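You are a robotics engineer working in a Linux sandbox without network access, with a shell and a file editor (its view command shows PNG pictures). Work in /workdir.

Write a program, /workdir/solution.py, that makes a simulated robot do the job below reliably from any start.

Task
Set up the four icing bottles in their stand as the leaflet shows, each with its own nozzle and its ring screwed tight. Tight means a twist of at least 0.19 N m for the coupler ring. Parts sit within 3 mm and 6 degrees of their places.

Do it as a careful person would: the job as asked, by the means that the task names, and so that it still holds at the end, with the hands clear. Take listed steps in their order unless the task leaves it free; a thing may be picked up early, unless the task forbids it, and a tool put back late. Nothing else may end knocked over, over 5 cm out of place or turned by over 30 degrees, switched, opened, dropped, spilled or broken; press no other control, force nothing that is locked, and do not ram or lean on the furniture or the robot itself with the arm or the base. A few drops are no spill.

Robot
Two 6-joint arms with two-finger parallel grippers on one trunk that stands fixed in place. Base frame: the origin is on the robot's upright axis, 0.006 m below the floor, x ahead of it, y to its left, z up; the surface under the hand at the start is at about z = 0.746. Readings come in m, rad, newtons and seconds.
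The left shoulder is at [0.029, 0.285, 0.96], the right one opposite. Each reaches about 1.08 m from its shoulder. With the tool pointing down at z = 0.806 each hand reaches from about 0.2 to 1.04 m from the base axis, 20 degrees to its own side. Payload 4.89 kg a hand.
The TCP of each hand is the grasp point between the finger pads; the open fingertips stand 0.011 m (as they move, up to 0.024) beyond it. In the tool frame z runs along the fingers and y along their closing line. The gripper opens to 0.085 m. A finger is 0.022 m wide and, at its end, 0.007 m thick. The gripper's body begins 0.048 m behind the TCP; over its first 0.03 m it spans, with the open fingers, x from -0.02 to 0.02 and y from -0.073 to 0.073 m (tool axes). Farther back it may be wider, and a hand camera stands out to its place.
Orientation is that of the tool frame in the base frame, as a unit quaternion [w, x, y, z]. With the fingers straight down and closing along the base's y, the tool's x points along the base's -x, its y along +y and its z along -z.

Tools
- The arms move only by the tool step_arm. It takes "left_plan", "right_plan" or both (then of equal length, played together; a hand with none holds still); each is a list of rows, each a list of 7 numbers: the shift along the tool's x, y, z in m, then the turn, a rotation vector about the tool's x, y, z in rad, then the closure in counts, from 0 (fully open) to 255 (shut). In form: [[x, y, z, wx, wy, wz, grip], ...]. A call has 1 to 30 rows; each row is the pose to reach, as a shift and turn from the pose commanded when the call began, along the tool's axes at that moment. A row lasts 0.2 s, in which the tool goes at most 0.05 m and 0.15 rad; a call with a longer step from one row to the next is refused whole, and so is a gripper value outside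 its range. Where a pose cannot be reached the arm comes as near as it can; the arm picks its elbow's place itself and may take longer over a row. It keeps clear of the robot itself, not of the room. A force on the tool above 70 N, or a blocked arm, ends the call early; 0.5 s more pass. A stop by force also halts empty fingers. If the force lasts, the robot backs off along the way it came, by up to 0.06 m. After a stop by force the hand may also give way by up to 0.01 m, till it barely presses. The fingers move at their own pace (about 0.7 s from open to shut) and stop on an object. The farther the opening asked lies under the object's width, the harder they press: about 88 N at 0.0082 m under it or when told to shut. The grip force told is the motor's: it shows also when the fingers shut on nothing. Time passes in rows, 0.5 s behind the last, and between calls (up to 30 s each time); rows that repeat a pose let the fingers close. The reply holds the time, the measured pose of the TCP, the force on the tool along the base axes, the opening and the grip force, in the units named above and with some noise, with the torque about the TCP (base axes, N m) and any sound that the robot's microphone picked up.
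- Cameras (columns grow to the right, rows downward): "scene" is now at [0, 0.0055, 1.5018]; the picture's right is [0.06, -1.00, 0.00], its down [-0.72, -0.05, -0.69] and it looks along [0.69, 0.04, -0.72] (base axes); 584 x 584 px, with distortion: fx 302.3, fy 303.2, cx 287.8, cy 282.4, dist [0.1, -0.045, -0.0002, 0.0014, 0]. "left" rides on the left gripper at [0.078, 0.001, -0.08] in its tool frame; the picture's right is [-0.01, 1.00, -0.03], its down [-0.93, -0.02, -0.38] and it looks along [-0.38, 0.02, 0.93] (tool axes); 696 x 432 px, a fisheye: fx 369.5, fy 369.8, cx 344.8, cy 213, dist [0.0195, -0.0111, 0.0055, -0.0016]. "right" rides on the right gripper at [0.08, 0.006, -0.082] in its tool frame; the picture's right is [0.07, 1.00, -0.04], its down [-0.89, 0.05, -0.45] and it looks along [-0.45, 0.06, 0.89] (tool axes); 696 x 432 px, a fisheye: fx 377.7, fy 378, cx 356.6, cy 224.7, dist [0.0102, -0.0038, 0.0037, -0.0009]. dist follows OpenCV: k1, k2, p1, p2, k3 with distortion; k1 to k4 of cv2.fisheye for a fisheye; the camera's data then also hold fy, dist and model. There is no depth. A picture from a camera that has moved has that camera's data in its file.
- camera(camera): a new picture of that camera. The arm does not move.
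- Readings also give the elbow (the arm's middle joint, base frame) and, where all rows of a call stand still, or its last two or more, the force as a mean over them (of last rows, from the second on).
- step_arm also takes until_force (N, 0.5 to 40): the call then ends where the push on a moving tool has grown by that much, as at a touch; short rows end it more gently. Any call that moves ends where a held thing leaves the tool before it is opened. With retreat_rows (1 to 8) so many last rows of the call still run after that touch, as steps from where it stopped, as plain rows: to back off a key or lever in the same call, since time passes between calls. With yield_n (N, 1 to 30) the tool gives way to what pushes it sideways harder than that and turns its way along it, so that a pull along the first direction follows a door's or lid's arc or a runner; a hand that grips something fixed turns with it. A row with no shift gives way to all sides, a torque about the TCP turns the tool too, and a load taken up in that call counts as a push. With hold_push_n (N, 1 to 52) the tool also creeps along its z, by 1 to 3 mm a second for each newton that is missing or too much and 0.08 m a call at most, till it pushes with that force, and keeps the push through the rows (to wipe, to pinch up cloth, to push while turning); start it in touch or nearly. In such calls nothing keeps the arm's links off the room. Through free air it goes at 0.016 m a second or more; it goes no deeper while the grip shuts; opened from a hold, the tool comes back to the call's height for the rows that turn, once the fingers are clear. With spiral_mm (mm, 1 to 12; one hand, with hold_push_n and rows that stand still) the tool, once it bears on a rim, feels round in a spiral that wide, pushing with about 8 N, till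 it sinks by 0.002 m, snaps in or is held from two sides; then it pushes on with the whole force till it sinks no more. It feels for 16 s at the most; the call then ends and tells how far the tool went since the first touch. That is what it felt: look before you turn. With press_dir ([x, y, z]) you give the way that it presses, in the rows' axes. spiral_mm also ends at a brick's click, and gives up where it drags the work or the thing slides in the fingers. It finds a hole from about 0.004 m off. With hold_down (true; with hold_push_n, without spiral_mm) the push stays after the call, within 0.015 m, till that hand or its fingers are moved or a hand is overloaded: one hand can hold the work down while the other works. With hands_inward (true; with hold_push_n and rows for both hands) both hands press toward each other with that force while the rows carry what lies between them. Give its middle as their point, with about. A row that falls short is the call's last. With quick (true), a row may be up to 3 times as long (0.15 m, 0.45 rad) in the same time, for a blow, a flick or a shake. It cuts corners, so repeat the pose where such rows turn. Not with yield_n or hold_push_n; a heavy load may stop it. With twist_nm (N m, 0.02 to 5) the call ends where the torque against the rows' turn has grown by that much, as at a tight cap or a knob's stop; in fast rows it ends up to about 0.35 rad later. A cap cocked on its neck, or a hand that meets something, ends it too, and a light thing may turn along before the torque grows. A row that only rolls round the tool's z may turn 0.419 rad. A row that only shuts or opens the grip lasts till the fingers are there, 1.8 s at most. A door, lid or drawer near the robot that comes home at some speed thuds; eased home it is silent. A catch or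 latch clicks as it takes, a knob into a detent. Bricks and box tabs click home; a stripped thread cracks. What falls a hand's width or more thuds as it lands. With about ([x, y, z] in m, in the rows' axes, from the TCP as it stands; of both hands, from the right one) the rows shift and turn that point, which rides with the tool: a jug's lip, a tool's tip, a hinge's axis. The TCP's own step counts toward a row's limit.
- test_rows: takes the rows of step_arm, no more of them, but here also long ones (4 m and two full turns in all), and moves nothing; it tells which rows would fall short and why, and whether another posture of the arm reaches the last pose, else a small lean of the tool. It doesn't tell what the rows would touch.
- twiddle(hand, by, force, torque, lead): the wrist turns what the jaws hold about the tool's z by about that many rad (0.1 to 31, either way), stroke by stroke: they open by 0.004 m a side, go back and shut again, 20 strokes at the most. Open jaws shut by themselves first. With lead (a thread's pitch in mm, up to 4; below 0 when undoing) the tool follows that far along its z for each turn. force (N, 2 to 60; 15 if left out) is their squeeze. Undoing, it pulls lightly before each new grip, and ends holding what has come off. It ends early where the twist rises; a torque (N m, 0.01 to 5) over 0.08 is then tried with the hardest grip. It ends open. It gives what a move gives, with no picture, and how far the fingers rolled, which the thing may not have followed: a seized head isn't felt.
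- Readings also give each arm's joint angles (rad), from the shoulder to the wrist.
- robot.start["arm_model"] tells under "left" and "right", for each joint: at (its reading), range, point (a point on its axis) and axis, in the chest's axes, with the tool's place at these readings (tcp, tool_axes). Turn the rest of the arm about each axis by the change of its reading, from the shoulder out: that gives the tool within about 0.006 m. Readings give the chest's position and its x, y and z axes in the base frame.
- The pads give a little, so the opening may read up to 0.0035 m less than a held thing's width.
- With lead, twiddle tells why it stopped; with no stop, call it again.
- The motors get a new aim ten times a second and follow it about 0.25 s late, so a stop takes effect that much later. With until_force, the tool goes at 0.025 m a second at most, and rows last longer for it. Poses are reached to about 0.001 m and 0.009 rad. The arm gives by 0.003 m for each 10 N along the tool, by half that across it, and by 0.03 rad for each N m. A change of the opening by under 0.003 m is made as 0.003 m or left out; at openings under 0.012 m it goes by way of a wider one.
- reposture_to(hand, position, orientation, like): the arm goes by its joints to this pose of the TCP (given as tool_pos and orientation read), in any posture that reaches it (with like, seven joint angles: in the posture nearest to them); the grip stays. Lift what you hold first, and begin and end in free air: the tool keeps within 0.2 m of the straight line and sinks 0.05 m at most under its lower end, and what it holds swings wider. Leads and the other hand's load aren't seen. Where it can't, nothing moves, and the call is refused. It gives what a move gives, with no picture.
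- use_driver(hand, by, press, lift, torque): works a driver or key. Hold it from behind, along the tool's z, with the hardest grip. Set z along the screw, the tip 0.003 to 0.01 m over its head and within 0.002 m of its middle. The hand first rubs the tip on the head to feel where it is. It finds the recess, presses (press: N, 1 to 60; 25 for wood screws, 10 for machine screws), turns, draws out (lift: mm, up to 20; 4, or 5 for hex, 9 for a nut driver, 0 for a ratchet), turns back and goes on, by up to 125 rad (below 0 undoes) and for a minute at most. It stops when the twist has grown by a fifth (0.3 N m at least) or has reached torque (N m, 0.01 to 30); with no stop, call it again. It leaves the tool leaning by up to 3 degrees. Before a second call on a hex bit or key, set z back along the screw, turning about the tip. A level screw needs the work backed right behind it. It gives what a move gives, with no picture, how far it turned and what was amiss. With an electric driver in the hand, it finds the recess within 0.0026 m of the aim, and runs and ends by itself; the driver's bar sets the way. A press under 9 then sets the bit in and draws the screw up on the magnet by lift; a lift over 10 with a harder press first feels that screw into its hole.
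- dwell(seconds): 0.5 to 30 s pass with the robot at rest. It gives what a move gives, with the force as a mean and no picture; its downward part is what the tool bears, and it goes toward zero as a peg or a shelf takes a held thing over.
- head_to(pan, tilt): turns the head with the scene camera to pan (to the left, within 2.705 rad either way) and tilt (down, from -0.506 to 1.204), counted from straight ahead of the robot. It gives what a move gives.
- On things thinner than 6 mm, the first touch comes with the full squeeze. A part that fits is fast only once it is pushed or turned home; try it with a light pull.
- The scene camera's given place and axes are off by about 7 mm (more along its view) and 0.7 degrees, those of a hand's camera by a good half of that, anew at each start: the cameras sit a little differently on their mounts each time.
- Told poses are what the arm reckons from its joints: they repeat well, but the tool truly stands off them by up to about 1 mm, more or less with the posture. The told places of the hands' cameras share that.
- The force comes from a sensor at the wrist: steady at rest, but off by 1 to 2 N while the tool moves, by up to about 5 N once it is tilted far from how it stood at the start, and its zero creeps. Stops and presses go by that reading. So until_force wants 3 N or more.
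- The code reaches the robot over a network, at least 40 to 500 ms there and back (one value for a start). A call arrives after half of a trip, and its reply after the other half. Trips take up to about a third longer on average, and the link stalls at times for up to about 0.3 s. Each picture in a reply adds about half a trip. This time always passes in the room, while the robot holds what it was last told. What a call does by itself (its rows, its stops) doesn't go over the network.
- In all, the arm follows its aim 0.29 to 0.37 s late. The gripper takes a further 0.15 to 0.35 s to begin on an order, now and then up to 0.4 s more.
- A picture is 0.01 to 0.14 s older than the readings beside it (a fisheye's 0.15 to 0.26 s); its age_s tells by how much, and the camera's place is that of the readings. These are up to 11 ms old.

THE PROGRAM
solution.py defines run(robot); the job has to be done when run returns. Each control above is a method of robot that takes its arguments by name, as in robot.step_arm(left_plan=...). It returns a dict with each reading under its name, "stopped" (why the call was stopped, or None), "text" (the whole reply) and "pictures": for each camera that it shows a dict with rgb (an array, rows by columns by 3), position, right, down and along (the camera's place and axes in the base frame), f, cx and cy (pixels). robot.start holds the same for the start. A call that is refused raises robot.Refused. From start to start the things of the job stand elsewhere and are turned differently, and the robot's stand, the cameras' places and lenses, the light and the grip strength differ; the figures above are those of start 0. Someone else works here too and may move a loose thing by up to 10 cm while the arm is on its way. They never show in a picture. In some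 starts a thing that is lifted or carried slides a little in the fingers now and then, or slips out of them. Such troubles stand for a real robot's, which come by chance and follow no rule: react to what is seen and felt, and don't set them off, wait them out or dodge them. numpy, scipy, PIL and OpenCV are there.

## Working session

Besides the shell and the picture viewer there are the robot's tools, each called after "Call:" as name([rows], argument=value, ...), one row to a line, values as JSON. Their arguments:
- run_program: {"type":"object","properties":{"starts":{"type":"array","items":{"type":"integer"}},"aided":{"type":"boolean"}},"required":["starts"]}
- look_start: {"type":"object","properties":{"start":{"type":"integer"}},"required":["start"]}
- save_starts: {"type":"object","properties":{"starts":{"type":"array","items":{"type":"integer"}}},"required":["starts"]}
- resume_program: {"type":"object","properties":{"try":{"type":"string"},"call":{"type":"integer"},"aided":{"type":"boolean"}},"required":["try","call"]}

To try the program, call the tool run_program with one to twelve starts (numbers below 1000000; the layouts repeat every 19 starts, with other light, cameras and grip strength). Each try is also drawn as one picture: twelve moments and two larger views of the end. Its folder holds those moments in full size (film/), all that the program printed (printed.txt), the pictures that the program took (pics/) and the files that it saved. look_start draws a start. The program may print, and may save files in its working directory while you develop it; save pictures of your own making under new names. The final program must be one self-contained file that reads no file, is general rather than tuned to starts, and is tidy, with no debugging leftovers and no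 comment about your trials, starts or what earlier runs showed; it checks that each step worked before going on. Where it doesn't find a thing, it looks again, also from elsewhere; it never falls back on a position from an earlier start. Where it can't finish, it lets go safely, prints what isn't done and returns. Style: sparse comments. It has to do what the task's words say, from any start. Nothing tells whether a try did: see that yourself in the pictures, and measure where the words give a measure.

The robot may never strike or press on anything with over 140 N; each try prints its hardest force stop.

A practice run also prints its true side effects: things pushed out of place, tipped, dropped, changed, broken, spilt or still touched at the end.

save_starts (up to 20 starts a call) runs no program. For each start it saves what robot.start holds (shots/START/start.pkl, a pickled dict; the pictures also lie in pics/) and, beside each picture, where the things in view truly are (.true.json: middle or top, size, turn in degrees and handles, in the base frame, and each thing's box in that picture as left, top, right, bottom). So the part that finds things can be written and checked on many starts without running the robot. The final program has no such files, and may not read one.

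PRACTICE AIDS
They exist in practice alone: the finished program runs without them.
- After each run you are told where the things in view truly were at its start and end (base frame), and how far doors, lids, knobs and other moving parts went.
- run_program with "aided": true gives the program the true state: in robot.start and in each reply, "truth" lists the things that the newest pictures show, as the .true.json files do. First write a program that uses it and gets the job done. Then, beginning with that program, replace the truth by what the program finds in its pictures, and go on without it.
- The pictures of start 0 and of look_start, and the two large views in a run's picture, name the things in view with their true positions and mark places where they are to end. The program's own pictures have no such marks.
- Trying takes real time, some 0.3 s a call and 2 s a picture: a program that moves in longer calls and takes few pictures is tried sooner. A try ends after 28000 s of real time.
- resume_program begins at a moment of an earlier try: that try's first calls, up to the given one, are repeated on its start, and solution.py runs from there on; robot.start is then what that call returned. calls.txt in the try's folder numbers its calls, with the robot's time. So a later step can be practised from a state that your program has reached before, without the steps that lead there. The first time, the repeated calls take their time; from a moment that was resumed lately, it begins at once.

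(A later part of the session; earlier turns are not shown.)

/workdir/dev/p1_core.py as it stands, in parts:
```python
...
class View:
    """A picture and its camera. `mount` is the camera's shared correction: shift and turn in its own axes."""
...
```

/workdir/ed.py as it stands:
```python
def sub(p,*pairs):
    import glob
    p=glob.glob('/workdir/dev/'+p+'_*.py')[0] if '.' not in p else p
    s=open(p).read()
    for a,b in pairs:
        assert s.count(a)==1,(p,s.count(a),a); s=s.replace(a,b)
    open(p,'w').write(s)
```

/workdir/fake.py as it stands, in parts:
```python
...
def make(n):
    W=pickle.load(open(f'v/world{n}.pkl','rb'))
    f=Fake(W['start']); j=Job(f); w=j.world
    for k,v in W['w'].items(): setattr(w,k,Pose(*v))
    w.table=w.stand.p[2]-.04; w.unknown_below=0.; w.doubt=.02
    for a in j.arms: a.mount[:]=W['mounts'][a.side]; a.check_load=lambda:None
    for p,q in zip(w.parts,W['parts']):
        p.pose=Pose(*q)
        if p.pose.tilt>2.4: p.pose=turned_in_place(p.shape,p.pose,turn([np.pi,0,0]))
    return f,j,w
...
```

```bash
cd /workdir && python3 - <<'E'
from ed import sub
sub('fake.py',("    w.table=w.stand.p[2]-.04;","    w.scenes=[View(W['start']['pictures']['scene'],np.zeros(6))]\n    w.table=w.stand.p[2]-.04;"))
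E
python3 fake.py x 51 53 > v/o0 2>&1 & python3 fake.py x 56 55 > v/o1 2>&1; wait; cat v/o0 v/o1 | sed -E 's/t0 //g' | cut -c1-430; grep -h PLAN runs/012_start13/log.txt runs/013_start113/log.txt | grep nozzle
```

```text
51 (L13): l[b-0 c0.9 z58] l[b15 c1.3 z56] l[b15 c1.0 z56] l[b-0 c0.8 z58] r[t107 b-90 c8.2 d5.6] r[b-0 c3.2 z3] r[b-0 c3.2 z3] rRELAY[t100 b-105 c5.5 d2.2] r[t102 b-90 c7.6 d5.6] r[b-0 c3.0 z2]Tr1.2 r[b-0 c2.8 z2]Tr1.2 r[b-0 c2.9 z2]Tr1.2 r[b-0 c2.8 z2]Tr1.4 motion 254s cpu 42 plan 36
53 (L15): l[b-15 c1.2 z56] l[b-0 c0.8 z58] l[b-0 c1.1 z58] l[b-0 c0.8 z58] r[b-30 c5.8 z9] r[b-15 c4.0 z10] r[t103 b-90 c6.5 d5.6] r[b-15 c4.5 z14] r[b-15 c2.1 z5]Tl2.2 l[b-0 c2.9 z2]Tl1.2 l[b-15 c2.9 z5]Tl1.3 l[b-15 c3.0 z5]Tl1.3 motion 232s cpu 36 plan 30
56 (L18): l[b-15 c1.3 z56] l[b-0 c0.8 z58] l[b-15 c1.1 z56] l[b-0 c0.9 z58] rRELAY[t107 b-105 c4.0 d4.0] r[t102 b-90 c9.5 d5.5] r[b-0 c3.3 z3] r[b-0 c3.3 z3] r[b-30 c4.5 z13] r[b-0 c2.8 z2]Tr1.2 r[b-0 c2.7 z2]Tr1.2 r[t29 b30 c2.8 z8]Tr1.4 r[b-0 c2.8 z2]Tr1.2 motion 241s cpu 56 plan 50
55 (L17): l[b15 c1.0 z56] l[b-0 c0.9 z58] l[b-0 c0.9 z58] l[b15 c1.0 z56] l[b-30 c4.1 z9] r[t103 b-90 c8.0 d5.6] r[b-15 c4.0 z6] r[b-0 c3.2 z3] r[b-0 c2.7 z2]Tr1.2 r[t19 b-15 c2.6 z5]Tr1.3 r[b-0 c2.7 z2]Tr1.2 r[t30 b30 c2.7 z8]Tr1.3 motion 237s cpu 36 plan 31
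[116] PLAN the silver nozzle True right cost 6.8 beta -75 open 0.036 tilt 86
[133] PLAN the gold nozzle True right cost 3.3 beta -0 open 0.036 tilt 0
[147] PLAN the black nozzle True right cost 3.4 beta -0 open 0.036 tilt 0
[162] PLAN the red nozzle True right cost 4.5 beta -30 open 0.035 tilt 0
```

Call:
run_program(starts=[51,56,77,87,96,98,99,100,102,106,109,113], aided=true)

```text
start 51: the program ran to its end; ended at 0 s after 1 calls; force stops 0; side effects: none; picture: runs/017_start51/film.png
truly, at the start (base frame, m): bottle stand middle [0.558, 0.072, 0.76], turned 2.0 degrees; blue icing bottle middle [0.685, 0.267, 0.804], turned -66.0 degrees; green icing bottle middle [0.616, 0.405, 0.804], turned -57.0 degrees; pink icing bottle middle [0.769, 0.358, 0.804], turned -113.0 degrees; yellow icing bottle middle [0.615, 0.269, 0.804], turned -56.0 degrees; round icing nozzle middle [0.782, -0.376, 0.752], turned 173.0 degrees; star icing nozzle middle [0.733, -0.236, 0.774], turned -116.0 degrees; petal icing nozzle middle [0.843, -0.335, 0.766], turned -74.0 degrees; drop icing nozzle middle [0.823, -0.181, 0.754], turned 103.0 degrees; coupler ring middle [0.619, -0.224, 0.762], turned 88.0 degrees; coupler ring middle [0.522, -0.334, 0.748], turned -43.0 degrees; coupler ring middle [0.567, -0.228, 0.762], turned 91.0 degrees; coupler ring middle [0.621, -0.392, 0.752], turned 172.0 degrees; nozzle pan middle [0.713, -0.295, 0.752], turned -82.0 degrees; bottle pan middle [0.671, 0.352, 0.747], turned -89.0 degrees
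truly, at the end (base frame, m): bottle stand middle [0.558, 0.072, 0.76], turned 2.0 degrees; blue icing bottle middle [0.685, 0.267, 0.804], turned -66.0 degrees; green icing bottle middle [0.616, 0.405, 0.804], turned -57.0 degrees; pink icing bottle middle [0.769, 0.358, 0.804], turned -113.0 degrees; yellow icing bottle middle [0.615, 0.269, 0.804], turned -56.0 degrees; round icing nozzle middle [0.782, -0.376, 0.752], turned 173.0 degrees; star icing nozzle middle [0.733, -0.236, 0.774], turned -116.0 degrees; petal icing nozzle middle [0.843, -0.335, 0.766], turned -74.0 degrees; drop icing nozzle middle [0.823, -0.181, 0.754], turned 103.0 degrees; coupler ring middle [0.619, -0.224, 0.762], turned 88.0 degrees; coupler ring middle [0.522, -0.334, 0.748], turned -43.0 degrees; coupler ring middle [0.567, -0.228, 0.762], turned 91.0 degrees; coupler ring middle [0.621, -0.392, 0.752], turned 172.0 degrees; nozzle pan middle [0.713, -0.295, 0.752], turned -82.0 degrees; bottle pan middle [0.671, 0.352, 0.747], turned -89.0 degrees
Stopping: the left hand did not arrive: there is no clear way.
Not done: the blue bottle is not in its place; the green bottle is not in its place; the pink bottle is not in its place; the yellow bottle is not in its place; the silver nozzle is not in its place; the gold nozzle is not in its place; the black nozzle is not in its place; the red nozzle is not in its place; the ring of the blue bottle is not tight; the ring of the green bottle is not tight; the ring of the pink bottle is not tight; the ring of the yellow bottle is not tight.

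start 56: the program ran to its end; ended at 1 s after 1 calls; force stops 0; side effects: none; picture: runs/017_start56/film.png
truly, at the start (base frame, m): bottle stand middle [0.695, 0.076, 0.75], turned 170.0 degrees; blue icing bottle middle [0.809, 0.413, 0.794], turned -148.0 degrees; green icing bottle middle [0.501, 0.311, 0.79], turned 96.0 degrees; pink icing bottle middle [0.871, 0.447, 0.794], turned -18.0 degrees; yellow icing bottle middle [0.745, 0.396, 0.794], turned 122.0 degrees; round icing nozzle middle [0.806, -0.328, 0.742], turned 51.0 degrees; star icing nozzle middle [0.824, -0.287, 0.764], turned -107.0 degrees; petal icing nozzle middle [0.746, -0.214, 0.766], turned 16.0 degrees; drop icing nozzle middle [0.921, -0.281, 0.752], turned 71.0 degrees; coupler ring middle [0.571, -0.318, 0.738], turned 161.0 degrees; coupler ring middle [0.682, -0.142, 0.752], turned -21.0 degrees; coupler ring middle [0.62, -0.165, 0.752], turned 147.0 degrees; coupler ring middle [0.675, -0.361, 0.75], turned -82.0 degrees; bottle pan middle [0.783, 0.366, 0.737], turned -86.0 degrees; nozzle pan middle [0.777, -0.247, 0.742], turned -85.0 degrees
truly, at the end (base frame, m): bottle stand middle [0.695, 0.076, 0.75], turned 170.0 degrees; blue icing bottle middle [0.809, 0.413, 0.794], turned -148.0 degrees; green icing bottle middle [0.501, 0.311, 0.79], turned 96.0 degrees; pink icing bottle middle [0.871, 0.447, 0.794], turned -18.0 degrees; yellow icing bottle middle [0.745, 0.396, 0.794], turned 122.0 degrees; round icing nozzle middle [0.806, -0.328, 0.742], turned 51.0 degrees; star icing nozzle middle [0.824, -0.287, 0.764], turned -107.0 degrees; petal icing nozzle middle [0.746, -0.214, 0.766], turned 16.0 degrees; drop icing nozzle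 middle [0.921, -0.281, 0.752], turned 71.0 degrees; coupler ring middle [0.571, -0.318, 0.738], turned 161.0 degrees; coupler ring middle [0.682, -0.142, 0.752], turned -21.0 degrees; coupler ring middle [0.62, -0.165, 0.752], turned 147.0 degrees; coupler ring middle [0.675, -0.361, 0.75], turned -82.0 degrees; bottle pan middle [0.783, 0.366, 0.737], turned -86.0 degrees; nozzle pan middle [0.777, -0.247, 0.742], turned -85.0 degrees
Stopping: the left hand did not arrive: there is no clear way.
Not done: the blue bottle is not in its place; the green bottle is not in its place; the pink bottle is not in its place; the yellow bottle is not in its place; the silver nozzle is not in its place; the gold nozzle is not in its place; the black nozzle is not in its place; the red nozzle is not in its place; the ring of the blue bottle is not tight; the ring of the green bottle is not tight; the ring of the pink bottle is not tight; the ring of the yellow bottle is not tight.

start 77: the program ran to its end; ended at 0 s after 1 calls; force stops 0; side effects: none; picture: runs/017_start77/film.png
truly, at the start (base frame, m): bottle stand middle [0.673, 0.167, 0.763], turned 139.0 degrees; blue icing bottle middle [0.662, 0.457, 0.807], turned 32.0 degrees; green icing bottle middle [0.477, 0.331, 0.803], turned 119.0 degrees; pink icing bottle middle [0.672, 0.374, 0.807], turned -160.0 degrees; yellow icing bottle middle [0.732, 0.484, 0.807], turned 134.0 degrees; round icing nozzle middle [0.969, -0.18, 0.768], turned 38.0 degrees; star icing nozzle middle [0.962, -0.024, 0.767], turned -12.0 degrees; petal icing nozzle middle [0.88, -0.174, 0.779], turned -170.0 degrees; drop icing nozzle middle [0.881, 0.018, 0.761], turned -111.0 degrees; coupler ring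 middle [0.794, -0.251, 0.762], turned -91.0 degrees; coupler ring middle [0.762, -0.133, 0.765], turned 92.0 degrees; coupler ring middle [0.715, -0.068, 0.765], turned 30.0 degrees; coupler ring middle [0.625, -0.165, 0.751], turned -3.0 degrees; nozzle pan middle [0.836, -0.139, 0.754], turned -81.0 degrees; bottle pan middle [0.703, 0.468, 0.75], turned -81.0 degrees; leaflet middle [1.031, 0.267, 0.876], turned -78.0 degrees
truly, at the end (base frame, m): bottle stand middle [0.673, 0.167, 0.763], turned 139.0 degrees; blue icing bottle middle [0.662, 0.457, 0.807], turned 32.0 degrees; green icing bottle middle [0.477, 0.331, 0.803], turned 119.0 degrees; pink icing bottle middle [0.672, 0.374, 0.807], turned -160.0 degrees; yellow icing bottle middle [0.732, 0.484, 0.807], turned 134.0 degrees; round icing nozzle middle [0.969, -0.18, 0.768], turned 38.0 degrees; star icing nozzle middle [0.962, -0.024, 0.767], turned -12.0 degrees; petal icing nozzle middle [0.88, -0.174, 0.779], turned -170.0 degrees; drop icing nozzle middle [0.881, 0.018, 0.761], turned -111.0 degrees; coupler ring middle [0.794, -0.251, 0.762], turned -91.0 degrees; coupler ring middle [0.762, -0.133, 0.765], turned 92.0 degrees; coupler ring middle [0.715, -0.068, 0.765], turned 30.0 degrees; coupler ring middle [0.625, -0.165, 0.751], turned -3.0 degrees; nozzle pan middle [0.836, -0.139, 0.754], turned -81.0 degrees; bottle pan middle [0.703, 0.468, 0.75], turned -81.0 degrees; leaflet middle [1.031, 0.267, 0.876], turned -78.0 degrees
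Stopping: the left hand did not arrive: there is no clear way.
Not done: the blue bottle is not in its place; the green bottle is not in its place; the pink bottle is not in its place; the yellow bottle is not in its place; the silver nozzle is not in its place; the gold nozzle is not in its place; the black nozzle is not in its place; the red nozzle is not in its place; the ring of the blue bottle is not tight; the ring of the green bottle is not tight; the ring of the pink bottle is not tight; the ring of the yellow bottle is not tight.

start 87: the program ran to its end; ended at 0 s after 1 calls; force stops 0; side effects: none; picture: runs/017_start87/film.png
truly, at the start (base frame, m): bottle stand middle [0.594, -0.031, 0.755], turned 143.0 degrees; blue icing bottle middle [0.737, 0.192, 0.799], turned 105.0 degrees; green icing bottle middle [0.669, 0.255, 0.799], turned -141.0 degrees; pink icing bottle middle [0.534, 0.214, 0.799], turned 55.0 degrees; yellow icing bottle middle [0.611, 0.289, 0.799], turned -138.0 degrees; round icing nozzle middle [0.792, -0.232, 0.756], turned -71.0 degrees; star icing nozzle middle [0.67, -0.266, 0.769], turned -163.0 degrees; petal icing nozzle middle [0.784, -0.458, 0.753], turned -14.0 degrees; drop icing nozzle middle [0.833, -0.41, 0.749], turned -57.0 degrees; coupler ring middle [0.497, -0.272, 0.743], turned -143.0 degrees; coupler ring middle [0.601, -0.433, 0.753], turned -145.0 degrees; coupler ring middle [0.591, -0.261, 0.757], turned 34.0 degrees; coupler ring middle [0.509, -0.405, 0.743], turned -7.0 degrees; bottle pan middle [0.652, 0.22, 0.742], turned -95.0 degrees; nozzle pan middle [0.703, -0.37, 0.747], turned -96.0 degrees; leaflet middle [1.006, -0.023, 0.868], turned -89.0 degrees
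truly, at the end (base frame, m): bottle stand middle [0.594, -0.031, 0.755], turned 143.0 degrees; blue icing bottle middle [0.737, 0.192, 0.799], turned 105.0 degrees; green icing bottle middle [0.669, 0.255, 0.799], turned -141.0 degrees; pink icing bottle middle [0.534, 0.214, 0.799], turned 55.0 degrees; yellow icing bottle middle [0.611, 0.289, 0.799], turned -138.0 degrees; round icing nozzle middle [0.792, -0.232, 0.756], turned -71.0 degrees; star icing nozzle middle [0.67, -0.266, 0.769], turned -163.0 degrees; petal icing nozzle middle [0.784, -0.458, 0.753], turned -14.0 degrees; drop icing nozzle middle [0.833, -0.41, 0.749], turned -57.0 degrees; coupler ring middle [0.497, -0.272, 0.743], turned -143.0 degrees; coupler ring middle [0.601, -0.433, 0.753], turned -145.0 degrees; coupler ring middle [0.591, -0.261, 0.757], turned 34.0 degrees; coupler ring middle [0.509, -0.405, 0.743], turned -7.0 degrees; bottle pan middle [0.652, 0.22, 0.742], turned -95.0 degrees; nozzle pan middle [0.703, -0.37, 0.747], turned -96.0 degrees; leaflet middle [1.006, -0.023, 0.868], turned -89.0 degrees
Stopping: the left hand did not arrive: there is no clear way.
Not done: the blue bottle is not in its place; the green bottle is not in its place; the pink bottle is not in its place; the yellow bottle is not in its place; the silver nozzle is not in its place; the gold nozzle is not in its place; the black nozzle is not in its place; the red nozzle is not in its place; the ring of the blue bottle is not tight; the ring of the green bottle is not tight; the ring of the pink bottle is not tight; the ring of the yellow bottle is not tight.

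start 96: the program ran to its end; ended at 0 s after 1 calls; force stops 0; side effects: none; picture: runs/017_start96/film.png
truly, at the start (base frame, m): bottle stand middle [0.673, 0.167, 0.763], turned 139.0 degrees; blue icing bottle middle [0.662, 0.457, 0.807], turned 32.0 degrees; green icing bottle middle [0.477, 0.331, 0.803], turned 119.0 degrees; pink icing bottle middle [0.672, 0.374, 0.807], turned -160.0 degrees; yellow icing bottle middle [0.732, 0.484, 0.807], turned 134.0 degrees; round icing nozzle middle [0.969, -0.18, 0.768], turned 38.0 degrees; star icing nozzle middle [0.962, -0.024, 0.767], turned -12.0 degrees; petal icing nozzle middle [0.88, -0.174, 0.779], turned -170.0 degrees; drop icing nozzle middle [0.881, 0.018, 0.761], turned -111.0 degrees; coupler ring middle [0.794, -0.251, 0.762], turned -91.0 degrees; coupler ring middle [0.762, -0.133, 0.765], turned 92.0 degrees; coupler ring middle [0.715, -0.068, 0.765], turned 30.0 degrees; coupler ring middle [0.625, -0.165, 0.751], turned -3.0 degrees; bottle pan middle [0.703, 0.468, 0.75], turned -81.0 degrees; nozzle pan middle [0.836, -0.139, 0.754], turned -81.0 degrees
truly, at the end (base frame, m): bottle stand middle [0.673, 0.167, 0.763], turned 139.0 degrees; blue icing bottle middle [0.662, 0.457, 0.807], turned 32.0 degrees; green icing bottle middle [0.477, 0.331, 0.803], turned 119.0 degrees; pink icing bottle middle [0.672, 0.374, 0.807], turned -160.0 degrees; yellow icing bottle middle [0.732, 0.484, 0.807], turned 134.0 degrees; round icing nozzle middle [0.969, -0.18, 0.768], turned 38.0 degrees; star icing nozzle middle [0.962, -0.024, 0.767], turned -12.0 degrees; petal icing nozzle middle [0.88, -0.174, 0.779], turned -170.0 degrees; drop icing nozzle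 middle [0.881, 0.018, 0.761], turned -111.0 degrees; coupler ring middle [0.794, -0.251, 0.762], turned -91.0 degrees; coupler ring middle [0.762, -0.133, 0.765], turned 92.0 degrees; coupler ring middle [0.715, -0.068, 0.765], turned 30.0 degrees; coupler ring middle [0.625, -0.165, 0.751], turned -3.0 degrees; bottle pan middle [0.703, 0.468, 0.75], turned -81.0 degrees; nozzle pan middle [0.836, -0.139, 0.754], turned -81.0 degrees
Stopping: the left hand did not arrive: there is no clear way.
Not done: the blue bottle is not in its place; the green bottle is not in its place; the pink bottle is not in its place; the yellow bottle is not in its place; the silver nozzle is not in its place; the gold nozzle is not in its place; the black nozzle is not in its place; the red nozzle is not in its place; the ring of the blue bottle is not tight; the ring of the green bottle is not tight; the ring of the pink bottle is not tight; the ring of the yellow bottle is not tight.

start 98: the program ran to its end; ended at 0 s after 1 calls; force stops 0; side effects: none; picture: runs/017_start98/film.png
truly, at the start (base frame, m): bottle stand middle [0.5, 0.084, 0.768], turned 87.0 degrees; blue icing bottle middle [0.771, 0.482, 0.812], turned -177.0 degrees; green icing bottle middle [0.654, 0.508, 0.812], turned 67.0 degrees; pink icing bottle middle [0.667, 0.393, 0.812], turned 5.0 degrees; yellow icing bottle middle [0.833, 0.423, 0.812], turned 10.0 degrees; round icing nozzle middle [0.699, -0.127, 0.769], turned 46.0 degrees; star icing nozzle middle [0.802, -0.3, 0.761], turned 84.0 degrees; petal icing nozzle middle [0.779, -0.348, 0.761], turned -52.0 degrees; drop icing nozzle middle [0.806, -0.128, 0.758], turned -42.0 degrees; coupler ring middle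 [0.646, -0.281, 0.77], turned -27.0 degrees; coupler ring middle [0.556, -0.315, 0.76], turned 150.0 degrees; coupler ring middle [0.58, -0.206, 0.77], turned -102.0 degrees; coupler ring middle [0.485, -0.235, 0.756], turned 22.0 degrees; nozzle pan middle [0.687, -0.256, 0.76], turned -100.0 degrees
truly, at the end (base frame, m): bottle stand middle [0.5, 0.084, 0.768], turned 87.0 degrees; blue icing bottle middle [0.771, 0.482, 0.812], turned -177.0 degrees; green icing bottle middle [0.654, 0.508, 0.812], turned 67.0 degrees; pink icing bottle middle [0.667, 0.393, 0.812], turned 5.0 degrees; yellow icing bottle middle [0.833, 0.423, 0.812], turned 10.0 degrees; round icing nozzle middle [0.699, -0.127, 0.769], turned 46.0 degrees; star icing nozzle middle [0.802, -0.3, 0.761], turned 84.0 degrees; petal icing nozzle middle [0.779, -0.348, 0.761], turned -52.0 degrees; drop icing nozzle middle [0.806, -0.128, 0.758], turned -42.0 degrees; coupler ring middle [0.646, -0.281, 0.77], turned -27.0 degrees; coupler ring middle [0.556, -0.315, 0.76], turned 150.0 degrees; coupler ring middle [0.58, -0.206, 0.77], turned -102.0 degrees; coupler ring middle [0.485, -0.235, 0.756], turned 22.0 degrees; nozzle pan middle [0.687, -0.256, 0.76], turned -100.0 degrees
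Stopping: the left hand did not arrive: there is no clear way.
Not done: the blue bottle is not in its place; the green bottle is not in its place; the pink bottle is not in its place; the yellow bottle is not in its place; the silver nozzle is not in its place; the gold nozzle is not in its place; the black nozzle is not in its place; the red nozzle is not in its place; the ring of the blue bottle is not tight; the ring of the green bottle is not tight; the ring of the pink bottle is not tight; the ring of the yellow bottle is not tight.

start 99: the program ran to its end; ended at 1 s after 1 calls; force stops 0; side effects: none; picture: runs/017_start99/film.png
truly, at the start (base frame, m): bottle stand middle [0.662, 0.19, 0.761], turned 6.0 degrees; blue icing bottle middle [0.624, 0.428, 0.805], turned 100.0 degrees; green icing bottle middle [0.525, 0.39, 0.801], turned 7.0 degrees; pink icing bottle middle [0.845, 0.495, 0.805], turned 141.0 degrees; yellow icing bottle middle [0.776, 0.584, 0.805], turned 102.0 degrees; round icing nozzle middle [0.948, -0.173, 0.758], turned 29.0 degrees; star icing nozzle middle [0.737, -0.052, 0.775], turned -4.0 degrees; petal icing nozzle middle [0.856, -0.245, 0.777], turned 176.0 degrees; drop icing nozzle middle [0.878, -0.137, 0.773], turned 120.0 degrees; coupler ring middle [0.627, -0.101, 0.756], turned 9.0 degrees; coupler ring middle [0.785, -0.144, 0.763], turned -51.0 degrees; coupler ring middle [0.703, -0.13, 0.763], turned -137.0 degrees; coupler ring middle [0.661, -0.226, 0.749], turned -35.0 degrees; bottle pan middle [0.723, 0.511, 0.748], turned -73.0 degrees; nozzle pan middle [0.832, -0.128, 0.753], turned -62.0 degrees
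truly, at the end (base frame, m): bottle stand middle [0.662, 0.19, 0.761], turned 6.0 degrees; blue icing bottle middle [0.624, 0.428, 0.805], turned 100.0 degrees; green icing bottle middle [0.525, 0.39, 0.801], turned 7.0 degrees; pink icing bottle middle [0.845, 0.495, 0.805], turned 141.0 degrees; yellow icing bottle middle [0.776, 0.584, 0.805], turned 102.0 degrees; round icing nozzle middle [0.948, -0.173, 0.758], turned 29.0 degrees; star icing nozzle middle [0.737, -0.052, 0.775], turned -4.0 degrees; petal icing nozzle middle [0.856, -0.245, 0.777], turned 176.0 degrees; drop icing nozzle middle [0.878, -0.137, 0.773], turned 120.0 degrees; coupler ring middle [0.627, -0.101, 0.756], turned 9.0 degrees; coupler ring middle [0.785, -0.144, 0.763], turned -51.0 degrees; coupler ring middle [0.703, -0.13, 0.763], turned -137.0 degrees; coupler ring middle [0.661, -0.226, 0.749], turned -35.0 degrees; bottle pan middle [0.723, 0.511, 0.748], turned -73.0 degrees; nozzle pan middle [0.832, -0.128, 0.753], turned -62.0 degrees
Stopping: the left hand did not arrive: there is no clear way.
Not done: the blue bottle is not in its place; the green bottle is not in its place; the pink bottle is not in its place; the yellow bottle is not in its place; the silver nozzle is not in its place; the gold nozzle is not in its place; the black nozzle is not in its place; the red nozzle is not in its place; the ring of the blue bottle is not tight; the ring of the green bottle is not tight; the ring of the pink bottle is not tight; the ring of the yellow bottle is not tight.

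start 100: the program ran to its end; ended at 1 s after 1 calls; force stops 0; side effects: none; picture: runs/017_start100/film.png
truly, at the start (base frame, m): bottle stand middle [0.519, 0.07, 0.762], turned -67.0 degrees; blue icing bottle middle [0.567, 0.463, 0.806], turned 152.0 degrees; green icing bottle middle [0.699, 0.379, 0.806], turned -3.0 degrees; pink icing bottle middle [0.641, 0.414, 0.806], turned 48.0 degrees; yellow icing bottle middle [0.538, 0.402, 0.806], turned 154.0 degrees; round icing nozzle middle [0.661, -0.139, 0.777], turned 144.0 degrees; star icing nozzle middle [0.747, -0.145, 0.766], turned 23.0 degrees; petal icing nozzle middle [0.692, -0.19, 0.778], turned 6.0 degrees; drop icing nozzle middle [0.6, -0.165, 0.774], turned 48.0 degrees; coupler ring middle [0.578, -0.36, 0.759], turned 107.0 degrees; coupler ring middle [0.42, -0.223, 0.75], turned 10.0 degrees; coupler ring middle [0.547, -0.292, 0.764], turned 75.0 degrees; coupler ring middle [0.456, -0.322, 0.75], turned -43.0 degrees; nozzle pan middle [0.648, -0.239, 0.754], turned -73.0 degrees; bottle pan middle [0.628, 0.387, 0.749], turned -96.0 degrees; leaflet middle [0.936, 0.066, 0.875], turned -90.0 degrees
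truly, at the end (base frame, m): bottle stand middle [0.519, 0.07, 0.762], turned -67.0 degrees; blue icing bottle middle [0.567, 0.463, 0.806], turned 152.0 degrees; green icing bottle middle [0.699, 0.379, 0.806], turned -3.0 degrees; pink icing bottle middle [0.641, 0.414, 0.806], turned 48.0 degrees; yellow icing bottle middle [0.538, 0.402, 0.806], turned 154.0 degrees; round icing nozzle middle [0.661, -0.139, 0.777], turned 144.0 degrees; star icing nozzle middle [0.747, -0.145, 0.766], turned 23.0 degrees; petal icing nozzle middle [0.692, -0.19, 0.778], turned 6.0 degrees; drop icing nozzle middle [0.6, -0.165, 0.774], turned 48.0 degrees; coupler ring middle [0.578, -0.36, 0.759], turned 107.0 degrees; coupler ring middle [0.42, -0.223, 0.75], turned 10.0 degrees; coupler ring middle [0.547, -0.292, 0.764], turned 75.0 degrees; coupler ring middle [0.456, -0.322, 0.75], turned -43.0 degrees; nozzle pan middle [0.648, -0.239, 0.754], turned -73.0 degrees; bottle pan middle [0.628, 0.387, 0.749], turned -96.0 degrees; leaflet middle [0.936, 0.066, 0.875], turned -90.0 degrees
Stopping: the left hand did not arrive: there is no clear way.
Not done: the blue bottle is not in its place; the green bottle is not in its place; the pink bottle is not in its place; the yellow bottle is not in its place; the silver nozzle is not in its place; the gold nozzle is not in its place; the black nozzle is not in its place; the red nozzle is not in its place; the ring of the blue bottle is not tight; the ring of the green bottle is not tight; the ring of the pink bottle is not tight; the ring of the yellow bottle is not tight.

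start 102: the program ran to its end; ended at 0 s after 1 calls; force stops 0; side effects: none; picture: runs/017_start102/film.png
truly, at the start (base frame, m): bottle stand middle [0.619, 0.081, 0.761], turned 8.0 degrees; blue icing bottle middle [0.848, 0.3, 0.805], turned -102.0 degrees; green icing bottle middle [0.577, 0.485, 0.801], turned -8.0 degrees; pink icing bottle middle [0.738, 0.375, 0.805], turned -139.0 degrees; yellow icing bottle middle [0.438, 0.329, 0.801], turned 66.0 degrees; round icing nozzle middle [0.679, -0.15, 0.776], turned -151.0 degrees; star icing nozzle middle [0.8, -0.201, 0.765], turned 99.0 degrees; petal icing nozzle middle [0.764, -0.118, 0.75], turned 158.0 degrees; drop icing nozzle middle [0.663, -0.347, 0.763], turned 96.0 degrees; coupler ring middle [0.476, -0.118, 0.749], turned 138.0 degrees; coupler ring middle [0.477, -0.212, 0.749], turned -100.0 degrees; coupler ring middle [0.553, -0.189, 0.763], turned 87.0 degrees; coupler ring middle [0.536, -0.315, 0.761], turned -176.0 degrees; nozzle pan middle [0.661, -0.261, 0.752], turned -96.0 degrees; bottle pan middle [0.756, 0.389, 0.748], turned -100.0 degrees
truly, at the end (base frame, m): bottle stand middle [0.619, 0.081, 0.761], turned 8.0 degrees; blue icing bottle middle [0.848, 0.3, 0.805], turned -102.0 degrees; green icing bottle middle [0.577, 0.485, 0.801], turned -8.0 degrees; pink icing bottle middle [0.738, 0.375, 0.805], turned -139.0 degrees; yellow icing bottle middle [0.438, 0.329, 0.801], turned 66.0 degrees; round icing nozzle middle [0.679, -0.15, 0.776], turned -151.0 degrees; star icing nozzle middle [0.8, -0.201, 0.765], turned 99.0 degrees; petal icing nozzle middle [0.764, -0.118, 0.75], turned 158.0 degrees; drop icing nozzle middle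 [0.663, -0.347, 0.763], turned 96.0 degrees; coupler ring middle [0.476, -0.118, 0.749], turned 138.0 degrees; coupler ring middle [0.477, -0.212, 0.749], turned -100.0 degrees; coupler ring middle [0.553, -0.189, 0.763], turned 87.0 degrees; coupler ring middle [0.536, -0.315, 0.761], turned -176.0 degrees; nozzle pan middle [0.661, -0.261, 0.752], turned -96.0 degrees; bottle pan middle [0.756, 0.389, 0.748], turned -100.0 degrees
Stopping: the left hand did not arrive: there is no clear way.
Not done: the blue bottle is not in its place; the green bottle is not in its place; the pink bottle is not in its place; the yellow bottle is not in its place; the silver nozzle is not in its place; the gold nozzle is not in its place; the black nozzle is not in its place; the red nozzle is not in its place; the ring of the blue bottle is not tight; the ring of the green bottle is not tight; the ring of the pink bottle is not tight; the ring of the yellow bottle is not tight.

start 106: the program ran to its end; ended at 0 s after 1 calls; force stops 0; side effects: none; picture: runs/017_start106/film.png
truly, at the start (base frame, m): bottle stand middle [0.594, -0.031, 0.755], turned 143.0 degrees; blue icing bottle middle [0.736, 0.192, 0.799], turned 105.0 degrees; green icing bottle middle [0.669, 0.256, 0.799], turned -141.0 degrees; pink icing bottle middle [0.534, 0.214, 0.799], turned 55.0 degrees; yellow icing bottle middle [0.611, 0.289, 0.799], turned -138.0 degrees; round icing nozzle middle [0.793, -0.232, 0.756], turned -71.0 degrees; star icing nozzle middle [0.67, -0.266, 0.769], turned -163.0 degrees; petal icing nozzle middle [0.784, -0.46, 0.753], turned -12.0 degrees; drop icing nozzle middle [0.833, -0.421, 0.749], turned -91.0 degrees; coupler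 ring middle [0.497, -0.272, 0.743], turned -143.0 degrees; coupler ring middle [0.601, -0.433, 0.753], turned -145.0 degrees; coupler ring middle [0.591, -0.261, 0.757], turned 34.0 degrees; coupler ring middle [0.509, -0.405, 0.743], turned -7.0 degrees; bottle pan middle [0.651, 0.22, 0.742], turned -95.0 degrees; nozzle pan middle [0.704, -0.37, 0.747], turned -96.0 degrees
truly, at the end (base frame, m): bottle stand middle [0.594, -0.031, 0.755], turned 143.0 degrees; blue icing bottle middle [0.736, 0.192, 0.799], turned 105.0 degrees; green icing bottle middle [0.669, 0.256, 0.799], turned -141.0 degrees; pink icing bottle middle [0.534, 0.214, 0.799], turned 55.0 degrees; yellow icing bottle middle [0.611, 0.289, 0.799], turned -138.0 degrees; round icing nozzle middle [0.793, -0.232, 0.756], turned -71.0 degrees; star icing nozzle middle [0.67, -0.266, 0.769], turned -163.0 degrees; petal icing nozzle middle [0.784, -0.46, 0.753], turned -12.0 degrees; drop icing nozzle middle [0.833, -0.421, 0.749], turned -91.0 degrees; coupler ring middle [0.497, -0.272, 0.743], turned -143.0 degrees; coupler ring middle [0.601, -0.433, 0.753], turned -145.0 degrees; coupler ring middle [0.591, -0.261, 0.757], turned 34.0 degrees; coupler ring middle [0.509, -0.405, 0.743], turned -7.0 degrees; bottle pan middle [0.651, 0.22, 0.742], turned -95.0 degrees; nozzle pan middle [0.704, -0.37, 0.747], turned -96.0 degrees
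Stopping: the left hand did not arrive: there is no clear way.
Not done: the blue bottle is not in its place; the green bottle is not in its place; the pink bottle is not in its place; the yellow bottle is not in its place; the silver nozzle is not in its place; the gold nozzle is not in its place; the black nozzle is not in its place; the red nozzle is not in its place; the ring of the blue bottle is not tight; the ring of the green bottle is not tight; the ring of the pink bottle is not tight; the ring of the yellow bottle is not tight.

start 109: the program ran to its end; ended at 0 s after 1 calls; force stops 0; side effects: none; picture: runs/017_start109/film.png
truly, at the start (base frame, m): bottle stand middle [0.681, -0.008, 0.755], turned -5.0 degrees; blue icing bottle middle [0.744, 0.247, 0.799], turned 105.0 degrees; green icing bottle middle [0.595, 0.332, 0.799], turned 170.0 degrees; pink icing bottle middle [0.624, 0.425, 0.799], turned 171.0 degrees; yellow icing bottle middle [0.814, 0.245, 0.799], turned 20.0 degrees; round icing nozzle middle [0.721, -0.323, 0.77], turned 83.0 degrees; star icing nozzle middle [0.827, -0.398, 0.748], turned 179.0 degrees; petal icing nozzle middle [0.756, -0.208, 0.771], turned 54.0 degrees; drop icing nozzle middle [0.872, -0.276, 0.757], turned 153.0 degrees; coupler ring middle [0.631, -0.299, 0.757], turned -170.0 degrees; coupler ring middle [0.682, -0.404, 0.747], turned 99.0 degrees; coupler ring middle [0.539, -0.331, 0.743], turned -169.0 degrees; coupler ring middle [0.587, -0.199, 0.743], turned -57.0 degrees; bottle pan middle [0.713, 0.327, 0.742], turned -117.0 degrees; nozzle pan middle [0.74, -0.317, 0.747], turned -84.0 degrees
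truly, at the end (base frame, m): bottle stand middle [0.681, -0.008, 0.755], turned -5.0 degrees; blue icing bottle middle [0.744, 0.247, 0.799], turned 105.0 degrees; green icing bottle middle [0.595, 0.332, 0.799], turned 170.0 degrees; pink icing bottle middle [0.624, 0.425, 0.799], turned 171.0 degrees; yellow icing bottle middle [0.814, 0.245, 0.799], turned 20.0 degrees; round icing nozzle middle [0.721, -0.323, 0.77], turned 83.0 degrees; star icing nozzle middle [0.827, -0.398, 0.748], turned 179.0 degrees; petal icing nozzle middle [0.756, -0.208, 0.771], turned 54.0 degrees; drop icing nozzle middle [0.872, -0.276, 0.757], turned 153.0 degrees; coupler ring middle [0.631, -0.299, 0.757], turned -170.0 degrees; coupler ring middle [0.682, -0.404, 0.747], turned 99.0 degrees; coupler ring middle [0.539, -0.331, 0.743], turned -169.0 degrees; coupler ring middle [0.587, -0.199, 0.743], turned -57.0 degrees; bottle pan middle [0.713, 0.327, 0.742], turned -117.0 degrees; nozzle pan middle [0.74, -0.317, 0.747], turned -84.0 degrees
Stopping: the left hand did not arrive: there is no clear way.
Not done: the blue bottle is not in its place; the green bottle is not in its place; the pink bottle is not in its place; the yellow bottle is not in its place; the silver nozzle is not in its place; the gold nozzle is not in its place; the black nozzle is not in its place; the red nozzle is not in its place; the ring of the blue bottle is not tight; the ring of the green bottle is not tight; the ring of the pink bottle is not tight; the ring of the yellow bottle is not tight.

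start 113: the program ran to its end; ended at 0 s after 1 calls; force stops 0; side effects: none; picture: runs/017_start113/film.png
truly, at the start (base frame, m): bottle stand middle [0.695, 0.076, 0.75], turned 170.0 degrees; blue icing bottle middle [0.809, 0.413, 0.794], turned -148.0 degrees; green icing bottle middle [0.501, 0.311, 0.79], turned 96.0 degrees; pink icing bottle middle [0.871, 0.447, 0.794], turned -18.0 degrees; yellow icing bottle middle [0.745, 0.396, 0.794], turned 122.0 degrees; round icing nozzle middle [0.807, -0.323, 0.747], turned 1.0 degrees; star icing nozzle middle [0.824, -0.287, 0.764], turned -107.0 degrees; petal icing nozzle middle [0.746, -0.214, 0.766], turned 16.0 degrees; drop icing nozzle middle [0.921, -0.281, 0.752], turned 71.0 degrees; coupler ring middle [0.571, -0.318, 0.738], turned 161.0 degrees; coupler ring middle [0.682, -0.142, 0.752], turned -21.0 degrees; coupler ring middle [0.62, -0.165, 0.752], turned 147.0 degrees; coupler ring middle [0.675, -0.361, 0.75], turned -82.0 degrees; nozzle pan middle [0.777, -0.247, 0.742], turned -85.0 degrees
truly, at the end (base frame, m): bottle stand middle [0.695, 0.076, 0.75], turned 170.0 degrees; blue icing bottle middle [0.809, 0.413, 0.794], turned -148.0 degrees; green icing bottle middle [0.501, 0.311, 0.79], turned 96.0 degrees; pink icing bottle middle [0.871, 0.447, 0.794], turned -18.0 degrees; yellow icing bottle middle [0.745, 0.396, 0.794], turned 122.0 degrees; round icing nozzle middle [0.807, -0.323, 0.747], turned 1.0 degrees; star icing nozzle middle [0.824, -0.287, 0.764], turned -107.0 degrees; petal icing nozzle middle [0.746, -0.214, 0.766], turned 16.0 degrees; drop icing nozzle middle [0.921, -0.281, 0.752], turned 71.0 degrees; coupler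 ring middle [0.571, -0.318, 0.738], turned 161.0 degrees; coupler ring middle [0.682, -0.142, 0.752], turned -21.0 degrees; coupler ring middle [0.62, -0.165, 0.752], turned 147.0 degrees; coupler ring middle [0.675, -0.361, 0.75], turned -82.0 degrees; nozzle pan middle [0.777, -0.247, 0.742], turned -85.0 degrees
Stopping: the left hand did not arrive: there is no clear way.
Not done: the blue bottle is not in its place; the green bottle is not in its place; the pink bottle is not in its place; the yellow bottle is not in its place; the silver nozzle is not in its place; the gold nozzle is not in its place; the black nozzle is not in its place; the red nozzle is not in its place; the ring of the blue bottle is not tight; the ring of the green bottle is not tight; the ring of the pink bottle is not tight; the ring of the yellow bottle is not tight.
```

```bash
cd /workdir && ls && ls dev && cat build.sh && wc -l dev/p*_*.py
```

```text
__pycache__
build.sh
dev
dv.py
ed.py
fake.py
mv.py
mv2.py
pics
rp.py
rp2.py
runs
sh.py
shots
solution.py
start0
survey.py
t1.py
t10.py
t11.py
t12.py
t2.py
t3.py
t4.py
t5.py
t6.py
t7.py
t8.py
t9.py
tr.py
v
base0.py
p1_core.py
p2_fit.py
p3_shapes.py
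p4_find.py
p5_parts.py
p6_arm.py
p7_world.py
p8_plan.py
p9_job.py
z_rec.py
#!/bin/sh
cd /workdir
cat dev/p[0-9]*_*.py > solution.py
[ "$1" = final ] || cat dev/z_rec.py >> solution.py
python3 -m py_compile solution.py && wc -l solution.py
  207 dev/p1_core.py
   73 dev/p2_fit.py
  179 dev/p3_shapes.py
  101 dev/p4_find.py
  233 dev/p5_parts.py
  203 dev/p6_arm.py
  203 dev/p7_world.py
  128 dev/p8_plan.py
  520 dev/p9_job.py
 1847 total
```

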